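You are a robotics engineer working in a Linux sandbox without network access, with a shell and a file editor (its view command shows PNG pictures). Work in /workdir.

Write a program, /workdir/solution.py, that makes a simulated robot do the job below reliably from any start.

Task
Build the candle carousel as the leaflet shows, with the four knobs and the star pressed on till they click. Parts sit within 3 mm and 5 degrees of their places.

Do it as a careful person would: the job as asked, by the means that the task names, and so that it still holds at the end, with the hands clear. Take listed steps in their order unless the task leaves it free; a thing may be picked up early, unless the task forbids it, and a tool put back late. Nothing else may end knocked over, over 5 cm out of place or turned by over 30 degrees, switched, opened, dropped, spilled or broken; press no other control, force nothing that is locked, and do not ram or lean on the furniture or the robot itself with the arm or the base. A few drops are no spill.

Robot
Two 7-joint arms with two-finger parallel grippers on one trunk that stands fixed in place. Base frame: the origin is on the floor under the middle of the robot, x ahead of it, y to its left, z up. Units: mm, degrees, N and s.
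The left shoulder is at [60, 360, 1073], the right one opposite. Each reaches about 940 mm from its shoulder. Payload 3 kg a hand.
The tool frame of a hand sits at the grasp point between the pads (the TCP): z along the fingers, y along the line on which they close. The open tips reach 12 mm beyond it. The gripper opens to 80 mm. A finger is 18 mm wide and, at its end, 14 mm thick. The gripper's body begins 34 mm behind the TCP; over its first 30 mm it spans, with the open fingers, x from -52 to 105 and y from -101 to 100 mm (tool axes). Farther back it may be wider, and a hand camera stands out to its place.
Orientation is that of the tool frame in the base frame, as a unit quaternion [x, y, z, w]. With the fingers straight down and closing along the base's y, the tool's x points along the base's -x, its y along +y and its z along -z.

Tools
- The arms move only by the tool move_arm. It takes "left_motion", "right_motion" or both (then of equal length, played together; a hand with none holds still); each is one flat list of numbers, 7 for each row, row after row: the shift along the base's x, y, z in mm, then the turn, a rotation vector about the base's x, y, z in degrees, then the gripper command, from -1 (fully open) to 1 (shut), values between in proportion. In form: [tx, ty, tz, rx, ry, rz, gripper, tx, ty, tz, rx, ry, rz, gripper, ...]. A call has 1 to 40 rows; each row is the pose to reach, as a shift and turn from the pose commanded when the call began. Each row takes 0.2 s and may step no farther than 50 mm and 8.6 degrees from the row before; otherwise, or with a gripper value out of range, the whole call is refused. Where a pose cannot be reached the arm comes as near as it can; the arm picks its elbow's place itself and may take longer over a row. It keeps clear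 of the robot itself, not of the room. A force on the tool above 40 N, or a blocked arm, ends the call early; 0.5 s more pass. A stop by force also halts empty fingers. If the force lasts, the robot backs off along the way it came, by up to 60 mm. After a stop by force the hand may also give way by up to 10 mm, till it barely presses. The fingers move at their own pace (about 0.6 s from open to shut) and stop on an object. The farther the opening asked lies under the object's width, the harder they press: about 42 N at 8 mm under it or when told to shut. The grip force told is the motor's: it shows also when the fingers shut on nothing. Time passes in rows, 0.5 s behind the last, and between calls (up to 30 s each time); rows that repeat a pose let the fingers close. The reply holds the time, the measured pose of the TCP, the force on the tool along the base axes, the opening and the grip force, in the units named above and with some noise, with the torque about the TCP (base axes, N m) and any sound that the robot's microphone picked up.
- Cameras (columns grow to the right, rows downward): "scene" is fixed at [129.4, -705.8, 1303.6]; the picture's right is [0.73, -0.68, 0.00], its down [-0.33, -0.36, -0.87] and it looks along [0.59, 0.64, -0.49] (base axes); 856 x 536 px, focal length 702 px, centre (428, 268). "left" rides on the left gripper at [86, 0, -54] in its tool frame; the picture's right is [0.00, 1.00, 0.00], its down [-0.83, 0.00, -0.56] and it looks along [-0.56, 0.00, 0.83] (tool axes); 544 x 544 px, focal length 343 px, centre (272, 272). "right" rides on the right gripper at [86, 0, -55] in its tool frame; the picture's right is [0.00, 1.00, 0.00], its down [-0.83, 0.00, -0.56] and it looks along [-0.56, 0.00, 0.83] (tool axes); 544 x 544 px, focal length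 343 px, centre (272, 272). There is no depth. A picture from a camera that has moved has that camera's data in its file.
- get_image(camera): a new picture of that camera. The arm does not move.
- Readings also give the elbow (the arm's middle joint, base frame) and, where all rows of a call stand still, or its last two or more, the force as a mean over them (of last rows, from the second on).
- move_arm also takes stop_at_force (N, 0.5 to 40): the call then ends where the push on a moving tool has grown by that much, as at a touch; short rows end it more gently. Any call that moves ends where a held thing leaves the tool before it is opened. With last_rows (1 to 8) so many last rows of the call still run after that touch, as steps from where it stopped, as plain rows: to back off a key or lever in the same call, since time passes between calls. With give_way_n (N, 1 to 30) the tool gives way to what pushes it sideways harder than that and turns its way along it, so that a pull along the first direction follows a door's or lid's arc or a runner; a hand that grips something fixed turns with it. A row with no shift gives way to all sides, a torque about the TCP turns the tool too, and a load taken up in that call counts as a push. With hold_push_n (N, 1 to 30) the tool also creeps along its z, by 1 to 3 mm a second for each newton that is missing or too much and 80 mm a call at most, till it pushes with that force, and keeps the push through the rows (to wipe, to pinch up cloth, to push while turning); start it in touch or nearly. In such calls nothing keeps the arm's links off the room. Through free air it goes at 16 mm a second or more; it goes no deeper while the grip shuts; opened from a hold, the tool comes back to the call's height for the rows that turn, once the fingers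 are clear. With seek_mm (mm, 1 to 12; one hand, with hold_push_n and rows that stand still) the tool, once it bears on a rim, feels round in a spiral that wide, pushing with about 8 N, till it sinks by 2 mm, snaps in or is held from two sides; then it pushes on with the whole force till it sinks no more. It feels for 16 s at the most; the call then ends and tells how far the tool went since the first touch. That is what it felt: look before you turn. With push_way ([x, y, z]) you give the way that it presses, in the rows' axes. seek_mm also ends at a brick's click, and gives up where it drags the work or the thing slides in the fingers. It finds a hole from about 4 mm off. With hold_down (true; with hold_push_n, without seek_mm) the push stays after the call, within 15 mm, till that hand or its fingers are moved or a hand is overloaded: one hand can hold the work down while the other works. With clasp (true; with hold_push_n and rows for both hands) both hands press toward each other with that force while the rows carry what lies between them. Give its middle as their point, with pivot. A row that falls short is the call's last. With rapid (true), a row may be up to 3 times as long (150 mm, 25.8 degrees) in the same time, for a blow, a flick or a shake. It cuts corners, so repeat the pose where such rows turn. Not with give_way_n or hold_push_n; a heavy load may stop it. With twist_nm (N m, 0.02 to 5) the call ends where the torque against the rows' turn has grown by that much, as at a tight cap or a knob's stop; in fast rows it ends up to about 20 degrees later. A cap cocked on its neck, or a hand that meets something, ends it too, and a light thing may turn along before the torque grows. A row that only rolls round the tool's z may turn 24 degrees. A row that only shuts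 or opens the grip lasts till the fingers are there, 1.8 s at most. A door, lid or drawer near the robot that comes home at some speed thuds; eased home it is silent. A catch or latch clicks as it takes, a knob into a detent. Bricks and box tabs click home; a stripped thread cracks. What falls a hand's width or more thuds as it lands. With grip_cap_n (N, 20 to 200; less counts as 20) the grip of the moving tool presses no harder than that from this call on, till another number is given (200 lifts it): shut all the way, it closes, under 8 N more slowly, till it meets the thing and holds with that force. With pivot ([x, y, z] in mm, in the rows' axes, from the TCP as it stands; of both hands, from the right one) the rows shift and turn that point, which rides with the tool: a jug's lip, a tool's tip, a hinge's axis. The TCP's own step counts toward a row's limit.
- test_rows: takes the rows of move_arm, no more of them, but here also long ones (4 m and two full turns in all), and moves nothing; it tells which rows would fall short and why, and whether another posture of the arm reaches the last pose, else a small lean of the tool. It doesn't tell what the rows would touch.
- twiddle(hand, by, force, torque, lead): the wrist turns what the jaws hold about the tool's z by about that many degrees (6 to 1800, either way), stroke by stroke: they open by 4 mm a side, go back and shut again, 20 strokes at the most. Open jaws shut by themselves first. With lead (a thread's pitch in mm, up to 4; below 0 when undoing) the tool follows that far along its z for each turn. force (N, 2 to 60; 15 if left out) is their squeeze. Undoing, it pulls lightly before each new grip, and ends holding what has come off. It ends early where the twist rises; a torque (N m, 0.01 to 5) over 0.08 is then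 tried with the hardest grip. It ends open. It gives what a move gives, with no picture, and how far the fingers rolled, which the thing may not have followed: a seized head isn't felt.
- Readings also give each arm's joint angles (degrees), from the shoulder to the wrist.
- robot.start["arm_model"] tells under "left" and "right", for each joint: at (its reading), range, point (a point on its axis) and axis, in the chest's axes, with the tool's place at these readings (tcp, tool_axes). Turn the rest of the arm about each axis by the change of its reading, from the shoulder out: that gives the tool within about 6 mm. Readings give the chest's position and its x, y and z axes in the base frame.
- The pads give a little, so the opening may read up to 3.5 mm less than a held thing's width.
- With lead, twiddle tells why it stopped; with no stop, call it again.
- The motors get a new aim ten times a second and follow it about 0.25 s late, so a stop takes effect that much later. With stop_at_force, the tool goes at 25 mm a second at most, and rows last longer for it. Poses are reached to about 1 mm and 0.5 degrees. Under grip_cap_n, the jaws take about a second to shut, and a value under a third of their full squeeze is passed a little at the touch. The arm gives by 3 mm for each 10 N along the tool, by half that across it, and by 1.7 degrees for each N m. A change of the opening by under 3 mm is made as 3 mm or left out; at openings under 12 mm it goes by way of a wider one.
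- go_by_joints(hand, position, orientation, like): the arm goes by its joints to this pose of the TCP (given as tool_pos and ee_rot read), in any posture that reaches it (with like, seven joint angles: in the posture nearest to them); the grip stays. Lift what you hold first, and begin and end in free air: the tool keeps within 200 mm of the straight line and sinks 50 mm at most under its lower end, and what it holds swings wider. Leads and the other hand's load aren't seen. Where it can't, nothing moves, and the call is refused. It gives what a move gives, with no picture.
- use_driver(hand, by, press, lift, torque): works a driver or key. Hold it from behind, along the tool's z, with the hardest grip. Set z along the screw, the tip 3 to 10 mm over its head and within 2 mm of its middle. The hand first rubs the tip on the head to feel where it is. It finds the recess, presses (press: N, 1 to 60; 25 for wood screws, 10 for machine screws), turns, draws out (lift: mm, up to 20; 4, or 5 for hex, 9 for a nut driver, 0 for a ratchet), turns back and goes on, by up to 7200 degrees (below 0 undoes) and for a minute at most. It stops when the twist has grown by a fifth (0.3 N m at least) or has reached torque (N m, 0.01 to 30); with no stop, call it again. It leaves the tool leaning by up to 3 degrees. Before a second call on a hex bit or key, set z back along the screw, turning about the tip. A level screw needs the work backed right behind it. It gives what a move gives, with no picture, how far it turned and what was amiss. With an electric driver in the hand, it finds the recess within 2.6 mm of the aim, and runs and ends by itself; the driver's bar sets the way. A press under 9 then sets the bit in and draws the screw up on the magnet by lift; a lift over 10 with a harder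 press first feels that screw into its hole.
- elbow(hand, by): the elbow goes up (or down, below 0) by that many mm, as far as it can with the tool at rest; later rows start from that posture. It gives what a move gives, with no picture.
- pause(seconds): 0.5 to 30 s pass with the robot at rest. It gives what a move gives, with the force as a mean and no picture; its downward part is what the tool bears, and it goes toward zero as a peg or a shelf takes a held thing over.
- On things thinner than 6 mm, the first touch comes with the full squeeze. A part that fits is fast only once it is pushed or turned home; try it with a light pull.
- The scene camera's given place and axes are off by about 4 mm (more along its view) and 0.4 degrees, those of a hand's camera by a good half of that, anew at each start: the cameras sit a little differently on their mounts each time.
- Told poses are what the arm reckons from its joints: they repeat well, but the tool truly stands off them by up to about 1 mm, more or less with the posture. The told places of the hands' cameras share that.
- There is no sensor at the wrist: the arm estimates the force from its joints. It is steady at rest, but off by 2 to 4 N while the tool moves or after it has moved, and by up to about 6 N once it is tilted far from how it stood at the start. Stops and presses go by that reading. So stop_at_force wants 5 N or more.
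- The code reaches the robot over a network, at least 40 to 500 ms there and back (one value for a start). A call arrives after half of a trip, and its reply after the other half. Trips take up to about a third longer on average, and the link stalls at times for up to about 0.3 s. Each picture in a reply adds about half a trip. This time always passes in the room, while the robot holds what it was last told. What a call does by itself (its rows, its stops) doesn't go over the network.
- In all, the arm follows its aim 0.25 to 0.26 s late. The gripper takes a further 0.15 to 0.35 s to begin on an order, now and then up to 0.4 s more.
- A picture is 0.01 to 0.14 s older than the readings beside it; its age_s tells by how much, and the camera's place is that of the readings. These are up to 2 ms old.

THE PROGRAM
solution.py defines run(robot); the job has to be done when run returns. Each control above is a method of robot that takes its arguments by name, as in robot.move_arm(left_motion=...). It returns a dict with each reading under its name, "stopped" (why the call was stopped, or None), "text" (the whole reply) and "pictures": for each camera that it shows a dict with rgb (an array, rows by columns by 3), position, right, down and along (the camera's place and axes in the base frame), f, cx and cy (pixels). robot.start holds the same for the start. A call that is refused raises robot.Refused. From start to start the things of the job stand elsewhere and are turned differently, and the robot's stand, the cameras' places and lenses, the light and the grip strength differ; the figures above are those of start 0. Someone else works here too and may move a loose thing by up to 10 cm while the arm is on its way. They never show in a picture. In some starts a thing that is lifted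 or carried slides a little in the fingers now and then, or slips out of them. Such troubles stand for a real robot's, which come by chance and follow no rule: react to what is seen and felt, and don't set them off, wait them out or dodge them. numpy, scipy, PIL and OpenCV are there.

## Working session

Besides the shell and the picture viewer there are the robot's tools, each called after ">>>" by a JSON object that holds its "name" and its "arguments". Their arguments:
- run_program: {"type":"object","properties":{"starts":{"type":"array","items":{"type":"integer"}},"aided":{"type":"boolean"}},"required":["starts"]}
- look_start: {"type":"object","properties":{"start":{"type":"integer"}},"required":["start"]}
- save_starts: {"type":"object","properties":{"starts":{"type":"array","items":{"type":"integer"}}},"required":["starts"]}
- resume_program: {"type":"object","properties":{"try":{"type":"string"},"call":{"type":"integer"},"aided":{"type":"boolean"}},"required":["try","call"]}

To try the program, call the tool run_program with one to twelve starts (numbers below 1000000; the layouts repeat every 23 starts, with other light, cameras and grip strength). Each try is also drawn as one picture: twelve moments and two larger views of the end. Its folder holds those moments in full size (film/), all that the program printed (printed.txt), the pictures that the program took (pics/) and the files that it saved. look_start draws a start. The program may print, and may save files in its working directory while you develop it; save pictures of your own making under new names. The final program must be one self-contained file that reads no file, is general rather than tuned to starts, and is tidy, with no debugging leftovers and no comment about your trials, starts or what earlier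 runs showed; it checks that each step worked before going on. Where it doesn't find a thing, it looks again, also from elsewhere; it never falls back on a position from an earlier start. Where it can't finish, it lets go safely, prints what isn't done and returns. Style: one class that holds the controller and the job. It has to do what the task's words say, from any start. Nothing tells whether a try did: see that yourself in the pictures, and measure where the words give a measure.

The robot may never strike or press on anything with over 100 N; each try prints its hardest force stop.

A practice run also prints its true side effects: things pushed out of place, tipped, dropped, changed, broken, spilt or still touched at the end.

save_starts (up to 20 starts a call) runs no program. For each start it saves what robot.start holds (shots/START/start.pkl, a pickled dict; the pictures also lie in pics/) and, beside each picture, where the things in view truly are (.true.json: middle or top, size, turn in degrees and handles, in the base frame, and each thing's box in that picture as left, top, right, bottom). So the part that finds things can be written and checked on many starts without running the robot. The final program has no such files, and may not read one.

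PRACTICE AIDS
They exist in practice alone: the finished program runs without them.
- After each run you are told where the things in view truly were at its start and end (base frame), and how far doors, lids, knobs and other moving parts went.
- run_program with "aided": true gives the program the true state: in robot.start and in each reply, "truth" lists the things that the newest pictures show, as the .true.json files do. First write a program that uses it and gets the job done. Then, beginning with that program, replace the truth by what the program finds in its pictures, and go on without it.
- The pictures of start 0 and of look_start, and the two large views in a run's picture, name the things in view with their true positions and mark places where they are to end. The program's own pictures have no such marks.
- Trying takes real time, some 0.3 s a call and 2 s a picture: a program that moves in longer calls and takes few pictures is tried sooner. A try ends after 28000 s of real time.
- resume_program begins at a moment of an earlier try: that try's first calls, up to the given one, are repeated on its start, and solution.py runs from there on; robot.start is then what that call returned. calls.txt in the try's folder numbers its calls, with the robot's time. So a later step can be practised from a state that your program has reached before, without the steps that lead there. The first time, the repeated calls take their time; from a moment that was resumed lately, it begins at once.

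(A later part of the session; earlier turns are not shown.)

```bash
cd /workdir && cat src/g_job.py | sed -n 360,700p
```

```text
            self.follow_turntable(views)
        this, others = PARTS[thing.kind], self.placed(thing)
        starts = [(height, 0) for height in np.arange(0, min(this.entry, 21), 4)]
        starts += [(0, yaw) for yaw in range(12, this.period if this.yaws > 4 else 0, 12)]
        results = []
        for height, yaw in starts:
            result = fit(this.shape, thing.pose @ standing(height * UP, yaw), views,
                         (2, 2, 2, 1.5, 1.5, 8 if this.period else 0.01), others, (7, 4, 2, 1.0))
            results.append((result.score - (0.03 * result.seen if height else 0), result))
        result = max(results, key=lambda pair: pair[0])[1]
        error = inverse(thing.pose) @ result.pose
        if result.share < SEEN or length(error[:2, 3]) > 6 or angle(error[:3, 2], UP) > 7:
            return None
        thing.pose = thing.pose @ standing((0, 0, 0), heading(error[:3, 0]))
        return error[2, 3]

    # ------------------------------------------------------------ taking and placing

    def pick(self, thing, move):
        """Takes a part, after a last look from right above it. For a lying part the fingers feel for the floor."""
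        hand, shape = self.hands[move.arm], PARTS[thing.kind].shape
        hand.opening, grasp = move.style.opening, move.start @ move.style.grasp
        self.travel(hand, shifted(grasp, 20 * UP))
        centre = apply(inverse(thing.pose), grasp[:3, 3])
        result = fit(shape, thing.pose, [self.look(hand)], (1, 1, 0.1, 0.3, 0.3, 0.3), self.placed(thing), pivot=centre)
        shift = apply(result.pose, centre) - grasp[:3, 3]
        if result.seen > 80 and (result.share < SEEN * 0.7 or length(shift) > 6):
            self.doubt(thing, "has been moved")
        if result.share > SEEN:
            grasp = shifted(grasp, grasp[:3, 1] * (shift @ grasp[:3, 1]))
        self.misses += 1
        self.feel_to(hand, shifted(grasp, -4 * move.style.lying * UP), force=6)
        if self.short_of(hand, grasp) > move.style.spare:
            self.doubt(thing, "cannot be got at")
        self.set_opening(hand, 0.0)
        if not -2.6 < self.width(hand) - move.style.width < 2.5:
            self.doubt(thing, "did not come between the fingers")
        self.misses = 0
        self.forget(thing)
        where = inverse(shifted(grasp, self.short_of(hand, grasp) * UP)) @ grasp @ inverse(move.style.grasp)
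        hand.held = Record(kind=thing.kind, pose=where, move=move)
        return hand

    def let_go(self, hand):
        """Opens the fingers and tells where that leaves the part."""
        held, hand.held = hand.held, None
        where = self.tool(hand) @ held.pose
        self.set_opening(hand, held.move.style.opening)
        return where

    def set_down(self, hand, goal):
        kind = hand.held.kind
        self.travel(hand, shifted(goal @ inverse(hand.held.pose), 10 * UP))
        self.measure_held(hand, self.look(hand))
        self.feel_to(hand, shifted(goal @ inverse(hand.held.pose), -1.0 * UP), force=6.0)
        where = self.let_go(hand)
        if angle(where[:3, 2], UP) < 25:
            where = pose(where[:3, 3], swing(where[:3, 2], UP)) @ pose(turn=where[:3, :3])
        self.things.append(Record(kind=kind, pose=where, seat=None))
        self.rise(hand, 40)

    def tool_for(self, hand, seat_pose, like):
        """The tool pose that puts the held part on a seat, turned about as in the pose like."""
        yaws = PARTS[hand.held.kind].yaws
        yaw = heading((inverse(seat_pose) @ like @ hand.held.pose)[:3, 0])
        return seat_pose @ standing((0, 0, 0), yaw if yaws > 4 else round(yaw / 90) * 90) @ inverse(hand.held.pose)

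    def short_of(self, hand, tool):
        return self.tool(hand)[2, 3] - tool[2, 3]

    def push(self, hand, *forces):
        """Pushes straight down with each force in turn, unless the part has snapped in."""
        for force in forces:
            if not self.snapped:
                bearing = max(self.reading[hand.name + "_force"][2], 0)
                self.feel_to(hand, shifted(self.tool(hand), -(force + 10) * UP), slow_from=50, force=max(force - bearing, 5))

    def enter(self, hand, tool):
        """Lowers the held part onto its seat, feels round for the hole if need be, and pushes it home. A knob or star
        that was taken lying would swing in the fingers, so it is only set on, and is tried nearer and farther."""
        this = PARTS[hand.held.kind]
        caught = 16 if hand.held.kind == "brace" else this.entry - 4.5
        gingerly = this.clicks and hand.held.move.style.lying
        for farther in (0, 2.2, -2.2) if gingerly else (0,):
            aim = shifted(tool, farther * unit(np.cross(tool[:3, 1], UP)))
            self.feel_to(hand, shifted(aim, (this.entry + 7) * UP), slow_from=0)
            self.feel_to(hand, shifted(aim, -4 * UP), slow_from=min(this.entry + 12, 45))
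            if self.short_of(hand, aim) > min(caught, 9.5) and not (self.snapped or gingerly):
                self.follow(hand, [self.tool(hand)] * 2, hold_push_n=12, push_way=[0, 0, -1], seek_mm=4)
            if self.short_of(hand, aim) < caught:
                self.push(hand, *(() if gingerly else this.pushes))
                return True
            self.rise(hand, 18)
        return False

    def insert(self, hand, move):
        """Puts the held part on its seat, with a new look at both before each try."""
        kind, this = hand.held.kind, PARTS[hand.held.kind]
        tool = move.goal @ inverse(hand.held.pose)
        self.travel(hand, shifted(tool, (this.entry + 28) * UP))
        for attempt in range(4):
            self.feel_to(hand, shifted(tool, (this.entry + (16 if attempt else 28)) * UP), slow_from=0)
            view = self.look(hand)
            if not self.measure_held(hand, view, bumped=attempt > 0):
                raise RuntimeError(f"the {kind} has turned in the hand")
            tool = self.tool_for(hand, self.measure_seat(kind, move.seat, view), tool)
            if side_room(room_over(self.heights()), spread([tool], hand_points(move.style.opening)))[0] < 0:
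                raise RuntimeError(f"the {kind} has slid too far in the hand")
            if self.enter(hand, tool):
                return
        raise RuntimeError(f"the {kind} does not go on")

    def seat_part(self, hand, move):
        """Brings the held part home and makes sure that it is."""
        thing = Record(kind=hand.held.kind, pose=move.goal, seat=move.seat, home=False)
        self.unchecked.append(thing)
        self.snapped = False
        self.insert(hand, move)
        seat = self.seat_pose(thing.kind, thing.seat)
        thing.pose = seat @ standing((0, 0, 0), heading((inverse(seat) @ self.let_go(hand))[:3, 0]))
        self.rise(hand, 45)
        view, expected, thing.home = self.look(hand), self.base().pose, self.snapped
        self.follow_base(view)
        self.carry_along([thing], self.base().pose @ inverse(expected))
        if not self.check_seat(thing, [view]):
            raise RuntimeError(f"the {thing.kind} is not in its seat")

    def check_seat(self, thing, views=()):
        """Whether a part is in the seat that it was brought to. It is home once it has clicked or, if it has no
        catch, once it is seen to be down. Till then it gets up to two pushes."""
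        this = PARTS[thing.kind]
        self.things.append(thing)
        for pushes in range(3):
            height = self.stands_at(thing, views) if views and not pushes else None
            if height is None or height > 2.5:
                height = self.stands_at(thing, self.look_at(apply(thing.pose, this.shape.middle)))
            if height is None:
                self.forget(thing)
                return False
            thing.home = thing.home if this.clicks else height < 2.5
            if this.lying and not thing.home and pushes < 2:
                thing.home = self.press_on_top(thing, height)
            if thing.home:
                break
        self.unchecked = [other for other in self.unchecked if (other.kind, other.seat) != (thing.kind, thing.seat)]
        return True

    def press_on_top(self, thing, height):
        """Presses a part into its seat with the tips of the shut fingers. Tells whether it clicked."""
        this = PARTS[thing.kind]
        top = apply(thing.pose, (this.shape.skin[:, 2].max() + max(height, 0)) * UP)
        tools = np.array([pose(top) @ hand_turn(azimuth, tilt) @ pose((0, 0, -12))
                          for azimuth, tilt in product(range(0, 360, 15), (0, 10, 20))])
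        cost = effort(self.shoulders, room_over(self.heights(thing)), tools, 0)
        arm, best = np.unravel_index(cost.argmin(), cost.shape)
        hand, self.snapped = self.hands[arm], False
        if cost.min() < np.inf:
            hand.opening = 0.0
            self.travel(hand, shifted(tools[best], 15 * UP))
            self.feel_to(hand, shifted(tools[best], -6 * UP), slow_from=20)
            self.push(hand, *this.pushes)
            self.rise(hand, 25)
        return self.snapped

    # ------------------------------------------------------------ the job

    def spots_for(self, thing, top):
        """Free places to set a part down, outside the lane of the base."""
        base, bare = self.base().pose[:3, 3], self.ground.bare & (top == self.ground.floor)
        bare[cells(base - (0, 125, 0))[0]:cells(base + (0, 125, 0))[0]] = False
        return free_spots(bare, top, PARTS[thing.kind].shape.radius * 0.6, thing.pose[:2, 3], (620, base[1]))

    def plan_for(self, thing, later=None):
        top, goals = self.heights(thing), (later or self).seat_goals(thing.kind)
        return plan(thing.kind, thing.pose, goals, self.spots_for(thing, top), self.shoulders, room_over(top, self.tried),
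                    later and room_over(later.heights(thing)))

    def seat_goals(self, kind):
        """Goals in the free seats. Those behind the others, as seen from the arm, are cheaper."""
        shoulder = self.shoulders[0 if kind == "tree" else 1]
        away = {seat: length(self.seat_pose(kind, seat)[:2, 3] - shoulder[:2]) for seat in self.free_seats(kind)}
        return [(self.seat_pose(kind, seat) @ turn, (max(away.values()) - away[seat]) / 20, seat)
                for seat in away for turn in turns_about(PARTS[kind].yaws)]

    def shove(self, thing):
        """Pushes a part that the fingers cannot get round into the open. Tells whether there was a way to."""
        push = plan_shove(thing.kind, thing.pose, self.ground.table, self.shoulders,
                          room_over(self.heights(thing), self.tried))
        if push.cost == np.inf:
            return False
        hand = self.hands[push.arm]
        hand.opening, self.misses = 0.0, 0
        self.tried.append(push.tool)
        self.travel(hand, shifted(push.tool, 20 * UP))
        if self.feel_to(hand, push.tool, force=6):
            self.feel_to(hand, shifted(push.tool, push.shift), slow_from=50, force=8)
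            thing.pose = shifted(thing.pose, 0.8 * (self.tool(hand) - push.tool)[:3, 3] * (1, 1, 0))
        self.rise(hand, 30)
        return True

    def move_on(self, thing, later=None):
        """Brings a part into its seat, or a step nearer to it. Tells whether there was a way to.
        A lying part that the fingers have missed three times is first pushed to lie otherwise."""
        if self.misses > 2 and thing.pose[2, 2] < 0.7 and self.shove(thing):
            return True
        move = self.plan_for(thing, later)
        if move.cost == np.inf:
            return self.shove(thing)
        self.tried.append(move.start @ move.style.grasp)
        hand = self.pick(thing, move)
        self.tried.append(move.goal @ move.style.grasp)
        self.rise(hand, 22, 5.0)
        if move.seat is None:
            self.set_down(hand, move.goal)
        else:
            self.seat_part(hand, move)
            self.tried = []
        return True

    def advance(self, kind):
        """Goes on with the part of a kind that is the easiest to put in place."""
        if len(self.all_of(kind)) == len(self.seated(kind)):
            self.search_carousel(kind)
        loose = [thing for thing in self.all_of(kind) if thing.seat is None]
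        if not loose:
            raise RuntimeError(f"a {kind} cannot be found")
        if len(loose) > 1:
            loose.sort(key=lambda thing: self.plan_for(thing).cost)
        self.inspect(loose[0])
        if not self.move_on(loose[0]):
            raise RuntimeError(f"there is no way to take the {kind}")

    def hemmed_in(self, thing, later):
        """Whether a part, turned a little either way, would later be much harder to get at than it is now."""
        turned = [standing(thing.pose[:3, 3], yaw) @ pose(turn=thing.pose[:3, :3]) for yaw in (-10, 0, 10)]
        now = access(thing.kind, [thing.pose], self.shoulders, room_over(self.heights(thing)))[0]
        return access(thing.kind, turned, self.shoulders, room_over(later.heights(thing))).max() >= max(now + 3, 9)

    def bring_out(self):
        """Moves a knob or the star now if the grown carousel would be in the way of it. Tells whether it did."""
        for thing in [thing for thing in self.things if PARTS[thing.kind].clicks and self.early_moves < 6]:
            later = self.foreseen(thing.kind, self.base().pose)
            if self.hemmed_in(thing, later):
                self.inspect(thing)
                if self.hemmed_in(thing, later) and self.move_on(thing, later):
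                    self.early_moves += 1
                    return True
        return False

    def working_place(self):
        """A place for the base near the table's front edge and clear of the mats."""
        place = self.base().pose[:3, 3]
        rows, columns = np.nonzero(depth_in(self.ground.table & (self.ground.floor == TABLE)) > 107)
        options = np.vstack([place_of(rows, columns), place[:2]])
        cost = abs(options[:, 0] - 640) + abs(options[:, 1] - place[1]) * 2
        return np.r_[options[cost.argmin()], place[2]]

    def clear_lane(self, goal):
        """Sets aside the parts that lie on the base or in its way."""
        lane = np.linspace(self.base().pose[:2, 3], goal[:2], 12)
        for thing in [thing for thing in self.things if PARTS[thing.kind].topples]:
            points = apply(thing.pose, PARTS[thing.kind].shape.skin)
            gaps = np.linalg.norm(points[:, None, :2] - lane, axis=2).min(0)
            if gaps[0] < 95 or gaps.min() < min(107, gaps[0] - 1):
                self.inspect(thing)
                self.move_on(thing, self.foreseen(thing.kind, pose(goal, self.base().pose[:3, :3])))

    def draw_base_near(self):
        """Slides the base toward the table's front edge, so that both arms reach all round it."""
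        base, goal = self.base(), self.working_place()
        self.clear_lane(goal)
        if length(goal - base.pose[:3, 3]) > 15:
            self.inspect(base)
            goals = [(pose(goal, base.pose[:3, :3]) @ turn, 0, 0) for turn in turns_about(4)]
            move = best_moves("base", [base.pose], goals, self.shoulders, room_over(self.heights(base)))[0]
            if move.cost < np.inf:
                hand = self.pick(base, move)
                self.rise(hand, 1.5)
                self.feel_to(hand, shifted(self.tool(hand), (goal - base.pose[:3, 3]) * (1, 1, 0)), force=12)
                self.feel_to(hand, shifted(self.tool(hand), -2 * UP))
                where = self.let_go(hand)
                base.pose = level(where)
                self.things.insert(0, base)
                self.rise(hand, 30)
        self.inspect(base)
        self.base_in_reach = True

    def free_hands(self):
        """Puts back what a hand still holds, and opens fingers that are shut."""
        for hand in self.hands:
            if hand.held:
                self.set_down(hand, hand.held.move.start)
            elif hand.opening == 0:
                self.set_opening(hand, min(self.width(hand) + 12, 80))
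                self.rise(hand, 30)

    def unfinished(self):
        return [kind for kind in PARTS if self.free_seats(kind)]

    def next_step(self, in_doubt):
        if in_doubt:
            self.free_hands()
            self.take_stock()
        if not self.base_in_reach:
            self.draw_base_near()
        for kind in self.unfinished()[:1]:
            if kind != "pillar" or self.seated(kind) or not self.bring_out():
                self.advance(kind)

    def attempt(self, step, *arguments):
        """Runs a step and tells whether it got through."""
        try:
            step(*arguments)
        except (RuntimeError, ValueError, self.robot.Refused) as hitch:
            print("Hitch:", hitch)
            return False
        return True

    def build(self):
        """Works through the leaflet. After a hitch it takes stock again; it gives up where many tries bring nothing."""
        tries, went_well = np.zeros(1 + sum(len(this.seats) for this in PARTS.values()), int), False
        while self.unfinished() and tries[len(self.assembly())] < 12:
            tries[len(self.assembly())] += 1
            went_well = self.attempt(self.next_step, not went_well)
        self.attempt(self.free_hands)
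        for hand in self.hands:
            self.attempt(self.park, hand)
        undone = self.unfinished() + [f"{thing.kind} (not quite home)" for thing in self.assembly()[1:] if not thing.home]
        print("Not done: " + ", ".join(undone) if undone else "The carousel is built.")


def run(robot):
    Carousel(robot).build()
```

View /workdir/runs/037_start65/film.png

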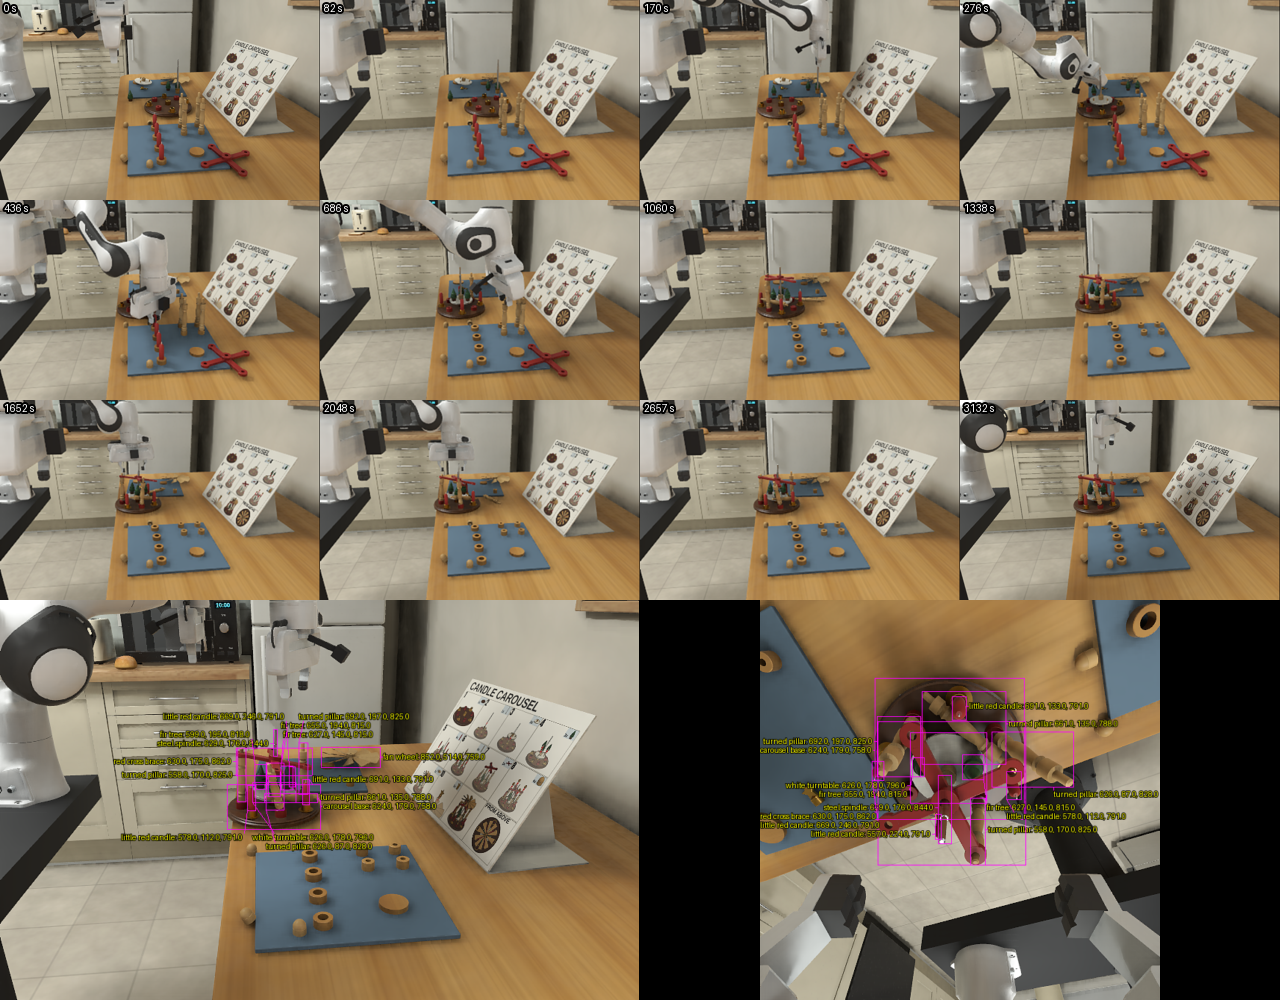

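```bash
cd /workdir && cat harness.py stub.py; sed -n 270,360p runs/037_start65/calls.txt | cut -c1-150; grep -n "heard" runs/037_start65/log.txt | cut -c1-260 | head -20
```

```text
"""dev wrapper: logs calls, fits and views of lib.Carousel"""
import os
os.environ['OMP_NUM_THREADS']='1'; os.environ['OPENBLAS_NUM_THREADS']='1'
import sys, gzip, json, pickle, time, traceback, shutil, importlib.util
import numpy as np, cv2
cv2.setNumThreads(1)
MAXH=int(open('/workdir/maxh.txt').read())
def load():
    shutil.copy('/workdir/lib.py','lib_used.py')
    sp=importlib.util.spec_from_file_location('lib','lib_used.py'); m=importlib.util.module_from_spec(sp); sys.modules['lib']=m; sp.loader.exec_module(m); return m
def ps(L,p): return '(%.1f %.1f %.1f | t%.1f az%.0f yaw%.1f)'%(*p[:3,3],L.angle(p[:3,2],L.UP),L.heading(p[:3,2]),L.heading(p[:3,0]))
class Spy:
    def __init__(s,robot,log,L): s.r=robot; s.start=robot.start; s.Refused=robot.Refused; s.log=log; s.n=0; s.truth=None; s.L=L
    def __getattr__(s,name):
        f=getattr(s.r,name)
        def call(**kw):
            s.n+=1
            try: r=f(**kw)
            except s.r.Refused as e: s.log('  #%d REFUSED %s %s'%(s.n,name,e)); raise
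            if name=='get_image': s.truth=r.get('truth'); return r
            pass
            h='left' if 'left_motion' in kw or kw.get('hand')=='left' else 'right'
            if h+'_tool_pos' not in r: s.log('  #%d %s %s'%(s.n,name,r['text'])); return r
            std=('tool_pos','ee_rot','_force','torque','width','angles','elbow',"z of",'position','axes','mean force')
            ex={k:v for k,v in r.items() if not k.endswith(std) and not k.startswith('stop') and k not in('text','time_s','truth','pictures')}
            m=kw.get(h+'_motion',[0]*7); o={k:v for k,v in kw.items() if not k.endswith('_motion')}
            s.log('  #%d %.0fs %s n%d d(%.1f %.1f %.1f)%s -> %s F%s w%.1f j%s %s %s'%(s.n,r['time_s'],h[0],len(m)//7,*m[-7:-4],o or '',r[h+'_tool_pos'],r[h+'_force'],r[h+'_grip_width'],[round(a) for a in r[h+'_joint angles']],r['stopped'] or '',ex or ''))
            return r
        return call
def number(): return int(os.getcwd().split('start')[-1].split('/')[0]) if 'start' in os.getcwd() else 0
def make(robot):
    L=load(); out=open('log.txt','w'); t0=time.time(); stack=[]
    def log(t): out.write(t+'\n'); out.flush()
    spy=Spy(robot,log,L); C=L.Carousel; dump=open('views.pkl','wb'); count=[0]; hitches=[0]; fits=[]
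    def short(a):
        if isinstance(a,np.ndarray): return ps(L,a) if a.shape==(4,4) else str(np.round(a,1))
        if hasattr(a,'name'): return a.name
        if hasattr(a,'kind'): return a.kind+ps(L,a.pose)
        if hasattr(a,'style'): return 'move[%.1f arm%d seat%s open%d pick%s put%s]'%(a.cost,a.arm,a.seat,a.style.opening,ps(L,a.start@a.style.grasp),ps(L,a.goal@a.style.grasp))
        if hasattr(a,'cost'): return 'nomove'
        if isinstance(a,(str,int,float,bool,np.bool_)) or a is None: return str(a)
        return '.'
    def wrap(name):
        f=getattr(C,name)
        def g(self,*a,**k):
            if name=='advance':
                os.makedirs('states',exist_ok=True); log('STATE call %d'%spy.n)
                with gzip.open('states/%d.pkl'%spy.n,'wb',1) as f_: pickle.dump(dict({k:v for k,v in vars(self).items() if k not in('robot','log','reading','holders') and not callable(v)},holders=[([k for k in L.PARTS if L.PARTS[k].holder is s][0],p) for s,p in self.holders],reading={k:v for k,v in self.reading.items() if k not in('pictures','truth')}),f_)
            log('%s> %s %s  [%.0f]'%(' '*len(stack),name,' '.join(map(short,a)),time.time()-t0)); stack.append(name)
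            if name=='free_hands':
                hitches[0]+=1
                if hitches[0]>MAXH+1: raise KeyError('too many hitches')
            n0=len(fits)
            try: r=f(self,*a,**k)
            except Exception as e:
                log('!! %s: %r'%(name,e))
                if not isinstance(e,RuntimeError): log(traceback.format_exc())
                raise
            finally:
                stack.pop()
                if name=='follow_base' and fits: log(fits[-1][1])
                elif name in('measure_held','stands_at','follow_turntable','measure_seat') and fits: log(max(fits)[1])
                elif name in('pick',) and fits:
                    log(fits[0][1])
                    if fits[1:]: log(max(fits[1:])[1])
                del fits[:]
            if name=='take_stock':
                for t in self.things: log('   stock %s seat %s'%(short(t),t.seat))
                pickle.dump(('stock',[(t.kind,t.pose,t.seat) for t in self.things],self.ground),dump)
            elif name=='inspect': log('   = '+short(a[0]))
            elif r is not None and not hasattr(r,'name') and short(r)!='.': log('%s< %s %s'%(' '*len(stack),name,short(r)))
            return r
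        setattr(C,name,g)
    for n in ('search_carousel','take_stock','inspect','measure_held','follow_base','measure_seat','stands_at','check_seat','press_on_top','seat_part','push','free_hands','clear_lane','working_place','pick','set_down','insert','press','plan_for','advance','draw_base_near','recover','let_go','look_at','clear_way','shove','follow_turntable','bring_out'):
        if hasattr(C,n): wrap(n)
    fit=L.fit
    def fit2(shape,start,views,*a,**k):
        r=fit(shape,start,views,*a,**k)
        if sys._getframe(1).f_code.co_name in('follow_base','measure_held','measure_seat','stands_at','pick','<genexpr>') and stack and stack[-1] in('measure_held','measure_seat','stands_at','pick','follow_base','follow_turntable'):
            fits.append((r.score,'     fit %s %.2f/%.0f %s d%s'%(stack[-1],r.share,r.seen,ps(L,r.pose),np.round(r.pose[:3,3]-start[:3,3],1))))
        return r
    L.fit=fit2
    vo=C.view_of; seen=set()
    def view_of(self,hand,pic):
        v=vo(self,hand,pic)
        if hand.balance:
            pickle.dump(('view',dict(i=count[0],call=spy.n,hand=hand.name,png=cv2.imencode('.png',v.rgb)[1],pic={k:x for k,x in pic.items() if k!='rgb'},pose=v.pose,tool=v.tool,w=self.width(hand),balance=hand.balance,stack=list(stack),truth=spy.truth,
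                things=[(t.kind,t.pose,t.seat) for t in self.things],held=hand.held and (hand.held.kind,hand.held.pose))),dump); dump.flush()
            if 'take_stock' not in stack:
                log('    view %d %s'%(count[0],ps(L,v.tool)))
            count[0]+=1
        return v
    C.view_of=view_of
    if robot.start.get('time_s',0)>1:
        run_,call=json.load(open('/workdir/resume.json')); c=C.__new__(C); vars(c).update(pickle.load(gzip.open('/workdir/runs/%s/states/%d.pkl'%(run_,call)))); c.robot=spy; spy.n=call
        c.holders=[(L.PARTS[k].holder,p) for k,p in c.holders]; ts=c.take_stock; first=[1]
        c.take_stock=lambda: first.pop() if first else ts(); c.unchecked=c.unchecked or []; c.snapped=False; c.resumed=True; c.tried=[]; vars(c).setdefault('early_moves',0); c.misses=0; [vars(t).setdefault('home',True) for t in c.things]
    else: c=C(spy)
    c.log=log
    return L,c
def run(robot):
    L,c=make(robot)
    try:
        if (getattr(c,'resumed',0) or 4600<=number()<4800) and os.path.exists('/workdir/exp.py'):
            g=dict(vars(L),ps=lambda p:ps(L,p),NUMBER=number()); exec(open('/workdir/exp.py').read(),g); g['experiment'](c)
        else: c.build()
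    except Exception: c.log(traceback.format_exc()); print(traceback.format_exc()[-90:])
def scout(robot):
    """survey, then close looks at the small parts"""
    L,c=make(robot); c.take_stock()
    for t in c.all_of('knob')+c.all_of('star')+[t for t in c.all_of('tree') if t.pose[2,2]<0.7]:
        try: c.inspect(t)
        except RuntimeError as e: pass
full=run
def run(robot):
    s=int(os.getcwd().split('start')[-1].split('/')[0]) if 'start' in os.getcwd() else 0
    try: (scout if 2300<=s<2323 else full)(robot)
    except Exception: print(traceback.format_exc()[-600:])
import sys; sys.path.insert(0,'/workdir')
from harness import run
270 682.8 s get_image
271 686.5 s move_arm
272 686.6 s get_image
273 689.8 s move_arm
274 691.4 s move_arm
275 693.2 s move_arm
276 697.1 s move_arm
277 699.3 s move_arm
278 699.5 s get_image
279 702.5 s move_arm
280 707.4 s move_arm
281 709.4 s move_arm
282 711.1 s move_arm
283 712.7 s move_arm
284 712.8 s get_image
285 717.8 s move_arm
286 717.9 s get_image
287 721.5 s move_arm
288 721.6 s get_image
289 726.3 s move_arm
290 726.5 s get_image
291 730.6 s move_arm
292 732.2 s move_arm
293 734.0 s move_arm
294 739.7 s move_arm
295 741.0 s move_arm
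296 741.1 s get_image
297 744.0 s move_arm
298 748.8 s move_arm
299 750.8 s move_arm
300 752.5 s move_arm
301 754.1 s move_arm
302 754.2 s get_image
303 759.3 s move_arm
304 759.4 s get_image
305 762.9 s move_arm
306 763.1 s get_image
307 767.7 s move_arm
308 767.8 s get_image
309 771.0 s move_arm
310 772.6 s move_arm
311 774.4 s move_arm
312 778.3 s move_arm
313 779.9 s move_arm
314 780.0 s get_image
315 782.9 s move_arm
316 787.7 s move_arm
317 789.7 s move_arm
318 791.3 s move_arm
319 792.9 s move_arm
320 793.0 s get_image
321 798.5 s move_arm
322 798.6 s get_image
323 802.4 s move_arm
324 802.6 s get_image
325 808.2 s move_arm
326 808.4 s get_image
327 811.5 s move_arm
328 813.2 s move_arm
329 815.0 s move_arm
330 817.7 s move_arm
331 817.8 s get_image
332 822.7 s move_arm
333 824.8 s move_arm
334 826.4 s move_arm
335 830.7 s move_arm
336 830.9 s get_image
337 834.8 s move_arm
338 834.9 s get_image
339 840.4 s move_arm
340 841.8 s move_arm
341 841.9 s get_image
342 845.1 s move_arm
343 846.8 s move_arm
344 848.6 s move_arm
345 854.4 s move_arm
346 855.3 s move_arm
347 855.4 s get_image
348 859.0 s move_arm
349 867.9 s move_arm
350 870.5 s move_arm
351 872.1 s move_arm
352 873.7 s move_arm
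353 873.9 s get_image
354 879.0 s move_arm
355 881.4 s move_arm
356 886.3 s move_arm
357 886.4 s get_image
358 890.2 s move_arm
359 891.6 s elbow
360 891.8 s get_image
```

```bash
cd /workdir && cat > solution.py <<'E'
def run(robot):
    robot.get_image(camera="scene")
    robot.get_image(camera="right")
E
```

```text
(no output)
```

>>> {"name": "resume_program", "arguments": {"try": "037_start65", "call": 320}}

```text
start 65: the program ran to its end; ended at 794 s after 2 calls; force stops 0; side effects: none; picture: runs/038_start65/film.png
truly, at the start (base frame, mm): carousel base middle [756.0, 134.0, 758.0], turned -86.0 degrees; steel spindle middle [826.0, 300.0, 833.0], turned -91.0 degrees; white turntable middle [670.0, 481.0, 769.0], turned -32.0 degrees; fir tree middle [835.0, 349.0, 775.0], turned -122.0 degrees; fir tree middle [787.0, 348.0, 775.0], turned 151.0 degrees; fir tree middle [596.0, 242.0, 767.0], turned -54.0 degrees; turned pillar middle [835.0, -60.0, 814.0], turned -90.0 degrees; turned pillar middle [835.0, -115.0, 814.0], turned -90.0 degrees; turned pillar middle [775.0, -60.0, 814.0], turned -90.0 degrees; turned pillar middle [775.0, -115.0, 814.0], turned -90.0 degrees; red cross brace middle [864.0, -276.0, 756.0], turned -73.0 degrees; little red candle middle [680.0, -70.0, 778.0], turned -90.0 degrees; little red candle middle [680.0, -136.0, 778.0], turned -90.0 degrees; little red candle middle [680.0, -202.0, 778.0], turned -90.0 degrees; little red candle middle [680.0, -268.0, 778.0], turned -90.0 degrees; fan wheel middle [851.0, 508.0, 759.0], turned 79.0 degrees
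truly, at the end (base frame, mm): carousel base middle [641.0, 134.0, 758.0], turned -91.0 degrees; steel spindle middle [641.0, 134.0, 843.0], turned -148.0 degrees; white turntable middle [641.0, 135.0, 795.0], turned -65.0 degrees; fir tree middle [611.0, 121.0, 815.0], turned -65.0 degrees; fir tree middle [644.0, 168.0, 815.0], turned 80.0 degrees; fir tree middle [668.0, 116.0, 815.0], turned 86.0 degrees; turned pillar middle [587.0, 81.0, 825.0], turned -81.0 degrees; turned pillar middle [592.0, 184.0, 824.0], turned -102.0 degrees; turned pillar middle [779.0, 196.0, 755.0], turned -86.0 degrees; turned pillar middle [611.0, 89.0, 793.0], turned 52.0 degrees; red cross brace middle [864.0, -276.0, 756.0], turned -73.0 degrees; little red candle middle [721.0, 132.0, 791.0], turned -91.0 degrees; little red candle middle [642.0, 215.0, 791.0], turned -120.0 degrees; little red candle middle [559.0, 135.0, 791.0], turned -57.0 degrees; little red candle middle [639.0, 53.0, 791.0], turned -47.0 degrees; fan wheel middle [851.0, 508.0, 759.0], turned 79.0 degrees
```

>>> {"name": "resume_program", "arguments": {"try": "037_start65", "call": 284}}

```text
start 65: the program ran to its end; ended at 713 s after 2 calls; force stops 0; side effects: none; picture: runs/039_start65/film.png
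truly, at the start (base frame, mm): carousel base middle [756.0, 134.0, 758.0], turned -86.0 degrees; steel spindle middle [826.0, 300.0, 833.0], turned -91.0 degrees; white turntable middle [670.0, 481.0, 769.0], turned -32.0 degrees; fir tree middle [835.0, 349.0, 775.0], turned -122.0 degrees; fir tree middle [787.0, 348.0, 775.0], turned 151.0 degrees; fir tree middle [596.0, 242.0, 767.0], turned -54.0 degrees; turned pillar middle [835.0, -60.0, 814.0], turned -90.0 degrees; turned pillar middle [835.0, -115.0, 814.0], turned -90.0 degrees; turned pillar middle [775.0, -60.0, 814.0], turned -90.0 degrees; turned pillar middle [775.0, -115.0, 814.0], turned -90.0 degrees; red cross brace middle [864.0, -276.0, 756.0], turned -73.0 degrees; little red candle middle [680.0, -70.0, 778.0], turned -90.0 degrees; little red candle middle [680.0, -136.0, 778.0], turned -90.0 degrees; little red candle middle [680.0, -202.0, 778.0], turned -90.0 degrees; little red candle middle [680.0, -268.0, 778.0], turned -90.0 degrees; fan wheel middle [851.0, 508.0, 759.0], turned 79.0 degrees
truly, at the end (base frame, mm): carousel base middle [641.0, 132.0, 758.0], turned -90.0 degrees; steel spindle middle [641.0, 133.0, 843.0], turned -148.0 degrees; white turntable middle [642.0, 133.0, 795.0], turned -66.0 degrees; fir tree middle [612.0, 120.0, 815.0], turned -72.0 degrees; fir tree middle [645.0, 165.0, 815.0], turned 70.0 degrees; fir tree middle [668.0, 113.0, 815.0], turned 87.0 degrees; turned pillar middle [835.0, -60.0, 814.0], turned -90.0 degrees; turned pillar middle [835.0, -115.0, 814.0], turned -90.0 degrees; turned pillar middle [690.0, 182.0, 824.0], turned -134.0 degrees; turned pillar middle [691.0, 83.0, 824.0], turned -29.0 degrees; red cross brace middle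 [864.0, -276.0, 756.0], turned -73.0 degrees; little red candle middle [722.0, 133.0, 791.0], turned -90.0 degrees; little red candle middle [640.0, 213.0, 791.0], turned -119.0 degrees; little red candle middle [560.0, 132.0, 791.0], turned -56.0 degrees; little red candle middle [642.0, 52.0, 791.0], turned -45.0 degrees; fan wheel middle [851.0, 508.0, 759.0], turned 79.0 degrees
```

```bash
cd /workdir; ls runs | tail -5; ls runs/038_start65 runs/038_start65/*/ | head -40
```

```text
037_start64
037_start65
037_start66
038_start65
039_start65
runs/038_start65:
calls.txt
film
film.png
pics
printed.txt
solution.py

runs/038_start65/film/:
00_0s.png
01_29s.png
02_82s.png
03_122s.png
04_159s.png
05_205s.png
06_258s.png
07_332s.png
08_413s.png
09_548s.png
10_686s.png
11_794s.png

runs/038_start65/pics/:
365_right.json
365_right.png
366_scene.json
366_scene.png
367_right.json
367_right.png
```

>>> {"name": "resume_program", "arguments": {"try": "037_start65", "call": 302}}

```text
start 65: the program ran to its end; ended at 755 s after 2 calls; force stops 0; side effects: none; picture: runs/040_start65/film.png
truly, at the start (base frame, mm): carousel base middle [756.0, 134.0, 758.0], turned -86.0 degrees; steel spindle middle [826.0, 300.0, 833.0], turned -91.0 degrees; white turntable middle [670.0, 481.0, 769.0], turned -32.0 degrees; fir tree middle [835.0, 349.0, 775.0], turned -122.0 degrees; fir tree middle [787.0, 348.0, 775.0], turned 151.0 degrees; fir tree middle [596.0, 242.0, 767.0], turned -54.0 degrees; turned pillar middle [835.0, -60.0, 814.0], turned -90.0 degrees; turned pillar middle [835.0, -115.0, 814.0], turned -90.0 degrees; turned pillar middle [775.0, -60.0, 814.0], turned -90.0 degrees; turned pillar middle [775.0, -115.0, 814.0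], turned -90.0 degrees; red cross brace middle [864.0, -276.0, 756.0], turned -73.0 degrees; little red candle middle [680.0, -70.0, 778.0], turned -90.0 degrees; little red candle middle [680.0, -136.0, 778.0], turned -90.0 degrees; little red candle middle [680.0, -202.0, 778.0], turned -90.0 degrees; little red candle middle [680.0, -268.0, 778.0], turned -90.0 degrees; fan wheel middle [851.0, 508.0, 759.0], turned 79.0 degrees
truly, at the end (base frame, mm): carousel base middle [641.0, 132.0, 758.0], turned -90.0 degrees; steel spindle middle [641.0, 133.0, 843.0], turned -148.0 degrees; white turntable middle [642.0, 133.0, 795.0], turned -66.0 degrees; fir tree middle [612.0, 120.0, 815.0], turned -72.0 degrees; fir tree middle [645.0, 165.0, 815.0], turned 70.0 degrees; fir tree middle [668.0, 113.0, 815.0], turned 87.0 degrees; turned pillar middle [835.0, -60.0, 814.0], turned -90.0 degrees; turned pillar middle [591.0, 181.0, 824.0], turned -106.0 degrees; turned pillar middle [690.0, 182.0, 824.0], turned -134.0 degrees; turned pillar middle [691.0, 83.0, 824.0], turned -29.0 degrees; red cross brace middle [864.0, -276.0, 756.0], turned -73.0 degrees; little red candle middle [722.0, 133.0, 791.0], turned -90.0 degrees; little red candle middle [640.0, 213.0, 791.0], turned -119.0 degrees; little red candle middle [560.0, 132.0, 791.0], turned -56.0 degrees; little red candle middle [642.0, 52.0, 791.0], turned -45.0 degrees; fan wheel middle [851.0, 508.0, 759.0], turned 79.0 degrees
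```

```bash
cd /workdir; grep -n "#2[89][0-9] \|#3[01][0-9] \|#320" runs/037_start65/log.txt | cut -c1-210
```

```text
702:  #280 707s r n21 d(-0.1 -0.3 -25.1){'stop_at_force': 7.0} -> [690.6, 83.6, 866.0] F[-2.0, -1.2, 3.3] w16.8 j[27, 50, 10, 76, -1, 46, -42]  
704:  #281 709s r n20 d(0.0 0.0 -23.0){'stop_at_force': 9.7} -> [690.7, 84.0, 865.9] F[0.4, -0.4, -0.7] w16.8 j[26, 50, 10, 76, -1, 46, -42] stopped in row 7 (right hand): the force on the tool changed by as mu
706:  #282 711s r n3 d(0.0 0.0 0.0) -> [690.4, 83.3, 865.9] F[0.2, -0.1, -1.1] w33.6 j[26, 50, 10, 77, -1, 45, -42]  
708:  #283 713s r n5 d(0.0 0.0 45.0) -> [690.0, 83.3, 910.3] F[-0.5, -0.7, -0.9] w33.6 j[26, 46, 11, 77, -1, 49, -42]  
726:  #285 718s r n14 d(132.0 -204.6 -26.0) -> [822.3, -121.4, 884.0] F[0.2, 0.2, -2.6] w79.8 j[18, 53, -1, 69, 4, 47, -16]  
728:  #287 722s r n14 d(4.6 -18.7 -9.6) -> [827.0, -139.7, 875.1] F[0.3, -1.5, -1.7] w79.8 j[0, 56, 20, 69, 9, 47, -71]  
734:  #289 726s r n14 d(7.9 24.9 30.0) -> [835.2, -115.4, 905.2] F[-0.9, -1.1, -2.0] w33.9 j[17, 51, 0, 71, 6, 41, -17]  
736:  #291 731s r n17 d(-0.3 0.6 -49.1){'stop_at_force': 6} -> [835.0, -114.7, 855.9] F[-0.8, -2.0, -1.2] w33.9 j[17, 56, 0, 70, 6, 37, -17]  
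737:  #292 732s r n3 d(0.0 0.0 0.0) -> [835.0, -114.7, 856.0] F[-0.7, -2.0, -1.1] w16.8 j[17, 56, 0, 70, 6, 37, -17]  
739:  #293 734s r n6 d(0.0 0.0 22.0) -> [834.6, -114.6, 878.0] F[-0.4, -0.3, -2.4] w16.8 j[17, 53, 0, 71, 6, 39, -17]  
742:  #294 740s r n25 d(-245.4 297.3 44.4) -> [589.2, 182.8, 922.1] F[-0.5, 0.6, -0.5] w16.8 j[52, 39, -6, 88, -9, 38, 38]  
743:  #295 741s r n3 d(-0.0 -0.1 -12.7){'stop_at_force': 7.0} -> [589.3, 183.0, 909.4] F[0.5, 0.1, -2.2] w16.8 j[52, 40, -6, 88, -9, 36, 39]  
753:  #297 744s r n5 d(2.2 -1.1 -19.9){'stop_at_force': 7.0} -> [591.6, 181.8, 890.1] F[-0.3, -1.0, -1.6] w16.8 j[52, 42, -6, 88, -9, 35, 39]  
754:  #298 749s r n21 d(-0.1 0.1 -25.6){'stop_at_force': 7.0} -> [591.6, 181.6, 867.1] F[-0.5, -1.5, 4.4] w16.8 j[52, 45, -6, 88, -9, 33, 39]  
756:  #299 751s r n20 d(0.0 0.0 -23.0){'stop_at_force': 8.6} -> [591.8, 182.1, 867.1] F[0.1, -0.5, -0.7] w16.8 j[52, 45, -6, 88, -9, 32, 39] stopped in row 6 (right hand): the force on the tool changed by as mu
758:  #300 752s r n3 d(0.0 0.0 0.0) -> [591.8, 181.5, 867.0] F[-0.9, -1.5, -1.2] w33.6 j[52, 45, -6, 88, -9, 33, 39]  
760:  #301 754s r n5 d(0.0 0.0 45.0) -> [591.1, 181.5, 911.7] F[0.5, 0.5, -1.3] w33.6 j[52, 40, -6, 88, -9, 37, 38]  
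774:  #303 759s r n19 d(216.1 -248.6 -36.7) -> [807.3, -67.3, 875.5] F[0.4, -1.7, 0.7] w80.1 j[23, 49, -2, 82, -3, 25, 9]  
776:  #305 763s r n14 d(12.2 -15.8 -0.5) -> [819.3, -82.5, 874.8] F[0.3, -1.3, -1.4] w80.1 j[2, 55, 23, 73, -2, 37, -45]  
782:  #307 768s r n14 d(15.3 22.6 1.5) -> [835.3, -60.0, 876.8] F[-0.3, -0.8, -2.3] w34.3 j[21, 58, 1, 62, -4, 42, 8]  
784:  #309 771s r n12 d(-0.6 -0.1 -20.5){'stop_at_force': 6} -> [834.3, -60.4, 856.2] F[-0.9, -0.4, -0.8] w34.3 j[21, 60, 1, 62, -4, 41, 8]  
785:  #310 773s r n3 d(0.0 0.0 0.0) -> [834.4, -60.5, 856.1] F[-0.7, -0.5, -0.2] w16.8 j[21, 60, 1, 62, -4, 41, 9]  
787:  #311 774s r n6 d(0.0 0.0 22.0) -> [834.3, -60.7, 878.0] F[0.2, -1.4, -1.4] w16.8 j[21, 58, 1, 63, -4, 42, 9]  
790:  #312 778s r n16 d(-242.4 142.2 53.3) -> [592.0, 82.1, 930.8] F[0.0, -0.2, -2.3] w16.8 j[35, 27, 5, 109, -11, 27, 17]  
791:  #313 780s r n5 d(-0.1 -0.6 -21.5){'stop_at_force': 7.0} -> [592.1, 81.8, 909.9] F[2.1, -0.2, 0.0] w16.8 j[36, 29, 4, 108, -11, 25, 18]  
801:  #315 783s r n5 d(-0.3 1.2 -21.9){'stop_at_force': 7.0} -> [591.2, 82.4, 887.4] F[-0.6, 0.2, -0.2] w16.8 j[36, 32, 4, 108, -12, 23, 18]  
802:  #316 788s r n21 d(0.6 0.6 -24.4){'stop_at_force': 7.0} -> [592.0, 83.3, 866.3] F[-1.6, -1.7, 4.4] w16.8 j[37, 34, 3, 108, -13, 22, 19]  
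804:  #317 790s r n20 d(0.0 0.0 -23.0){'stop_at_force': 8.6} -> [592.8, 83.7, 866.3] F[-0.4, -0.1, -0.2] w16.8 j[37, 34, 3, 108, -13, 21, 19] stopped in row 6 (right hand): the force on the tool changed by as m
806:  #318 791s r n3 d(0.0 0.0 0.0) -> [592.6, 83.1, 866.1] F[1.0, -0.6, -1.6] w33.6 j[37, 34, 2, 108, -13, 21, 20]  
808:  #319 793s r n5 d(0.0 0.0 45.0) -> [591.7, 83.3, 911.1] F[0.6, -0.4, 0.1] w33.6 j[36, 29, 4, 108, -12, 26, 18]  
```

>>> {"name": "resume_program", "arguments": {"try": "037_start65", "call": 317}}

```text
start 65: the program ran to its end; ended at 790 s after 2 calls; force stops 0; side effects: carousel pillar0 is still touched; picture: runs/041_start65/film.png
truly, at the start (base frame, mm): carousel base middle [756.0, 134.0, 758.0], turned -86.0 degrees; steel spindle middle [826.0, 300.0, 833.0], turned -91.0 degrees; white turntable middle [670.0, 481.0, 769.0], turned -32.0 degrees; fir tree middle [835.0, 349.0, 775.0], turned -122.0 degrees; fir tree middle [787.0, 348.0, 775.0], turned 151.0 degrees; fir tree middle [596.0, 242.0, 767.0], turned -54.0 degrees; turned pillar middle [835.0, -60.0, 814.0], turned -90.0 degrees; turned pillar middle [835.0, -115.0, 814.0], turned -90.0 degrees; turned pillar middle [775.0, -60.0, 814.0], turned -90.0 degrees; turned pillar middle [775.0, -115.0, 814.0], turned -90.0 degrees; red cross brace middle [864.0, -276.0, 756.0], turned -73.0 degrees; little red candle middle [680.0, -70.0, 778.0], turned -90.0 degrees; little red candle middle [680.0, -136.0, 778.0], turned -90.0 degrees; little red candle middle [680.0, -202.0, 778.0], turned -90.0 degrees; little red candle middle [680.0, -268.0, 778.0], turned -90.0 degrees; fan wheel middle [851.0, 508.0, 759.0], turned 79.0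 degrees
truly, at the end (base frame, mm): carousel base middle [641.0, 132.0, 758.0], turned -90.0 degrees; steel spindle middle [641.0, 133.0, 843.0], turned -148.0 degrees; white turntable middle [642.0, 133.0, 795.0], turned -66.0 degrees; fir tree middle [612.0, 120.0, 815.0], turned -72.0 degrees; fir tree middle [645.0, 165.0, 815.0], turned 70.0 degrees; fir tree middle [668.0, 113.0, 815.0], turned 87.0 degrees; turned pillar middle [593.0, 83.0, 824.0], turned -74.0 degrees; turned pillar middle [591.0, 181.0, 824.0], turned -106.0 degrees; turned pillar middle [690.0, 182.0, 824.0], turned -134.0 degrees; turned pillar middle [691.0, 83.0, 824.0], turned -29.0 degrees; red cross brace middle [864.0, -276.0, 756.0], turned -73.0 degrees; little red candle middle [722.0, 133.0, 791.0], turned -90.0 degrees; little red candle middle [640.0, 213.0, 791.0], turned -119.0 degrees; little red candle middle [560.0, 132.0, 791.0], turned -56.0 degrees; little red candle middle [642.0, 52.0, 791.0], turned -45.0 degrees; fan wheel middle [851.0, 508.0, 759.0], turned 79.0 degrees
```

>>> {"name": "resume_program", "arguments": {"try": "037_start65", "call": 318}}

```text
start 65: the program ran to its end; ended at 792 s after 2 calls; force stops 0; side effects: none; picture: runs/042_start65/film.png
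truly, at the start (base frame, mm): carousel base middle [756.0, 134.0, 758.0], turned -86.0 degrees; steel spindle middle [826.0, 300.0, 833.0], turned -91.0 degrees; white turntable middle [670.0, 481.0, 769.0], turned -32.0 degrees; fir tree middle [835.0, 349.0, 775.0], turned -122.0 degrees; fir tree middle [787.0, 348.0, 775.0], turned 151.0 degrees; fir tree middle [596.0, 242.0, 767.0], turned -54.0 degrees; turned pillar middle [835.0, -60.0, 814.0], turned -90.0 degrees; turned pillar middle [835.0, -115.0, 814.0], turned -90.0 degrees; turned pillar middle [775.0, -60.0, 814.0], turned -90.0 degrees; turned pillar middle [775.0, -115.0, 814.0], turned -90.0 degrees; red cross brace middle [864.0, -276.0, 756.0], turned -73.0 degrees; little red candle middle [680.0, -70.0, 778.0], turned -90.0 degrees; little red candle middle [680.0, -136.0, 778.0], turned -90.0 degrees; little red candle middle [680.0, -202.0, 778.0], turned -90.0 degrees; little red candle middle [680.0, -268.0, 778.0], turned -90.0 degrees; fan wheel middle [851.0, 508.0, 759.0], turned 79.0 degrees
truly, at the end (base frame, mm): carousel base middle [641.0, 132.0, 758.0], turned -90.0 degrees; steel spindle middle [641.0, 133.0, 843.0], turned -148.0 degrees; white turntable middle [642.0, 133.0, 795.0], turned -66.0 degrees; fir tree middle [612.0, 120.0, 815.0], turned -72.0 degrees; fir tree middle [645.0, 165.0, 815.0], turned 70.0 degrees; fir tree middle [668.0, 113.0, 815.0], turned 87.0 degrees; turned pillar middle [592.0, 82.0, 824.0], turned -74.0 degrees; turned pillar middle [591.0, 181.0, 824.0], turned -106.0 degrees; turned pillar middle [690.0, 182.0, 824.0], turned -134.0 degrees; turned pillar middle [691.0, 83.0, 824.0], turned -29.0 degrees; red cross brace middle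 [864.0, -276.0, 756.0], turned -73.0 degrees; little red candle middle [722.0, 133.0, 791.0], turned -90.0 degrees; little red candle middle [640.0, 213.0, 791.0], turned -119.0 degrees; little red candle middle [560.0, 132.0, 791.0], turned -56.0 degrees; little red candle middle [642.0, 52.0, 791.0], turned -45.0 degrees; fan wheel middle [851.0, 508.0, 759.0], turned 79.0 degrees
```

```bash
cd /workdir && cat > solution.py <<'E'
def show(tag, r):
    t=r.get("truth") or []
    print(tag, r.get("time_s"), r.get("right_tool_pos"), r.get("right_force"), r.get("heard"), [(x.get("name")[-6:], x.get("middle")) for x in t if "pillar" in x.get("name","") or "base" in x.get("name","")])
def run(robot):
    g=1-34/40
    show("0", robot.get_image(camera="scene")); robot.get_image(camera="right")
    for i in range(5):
        r=robot.move_arm(right_motion=[0,0,11.25 if i<4 else 0,0,0,0,g])
        show("m",r)
        show("s",robot.get_image(camera="scene")); robot.get_image(camera="right")
E
```

```text
(no output)
```

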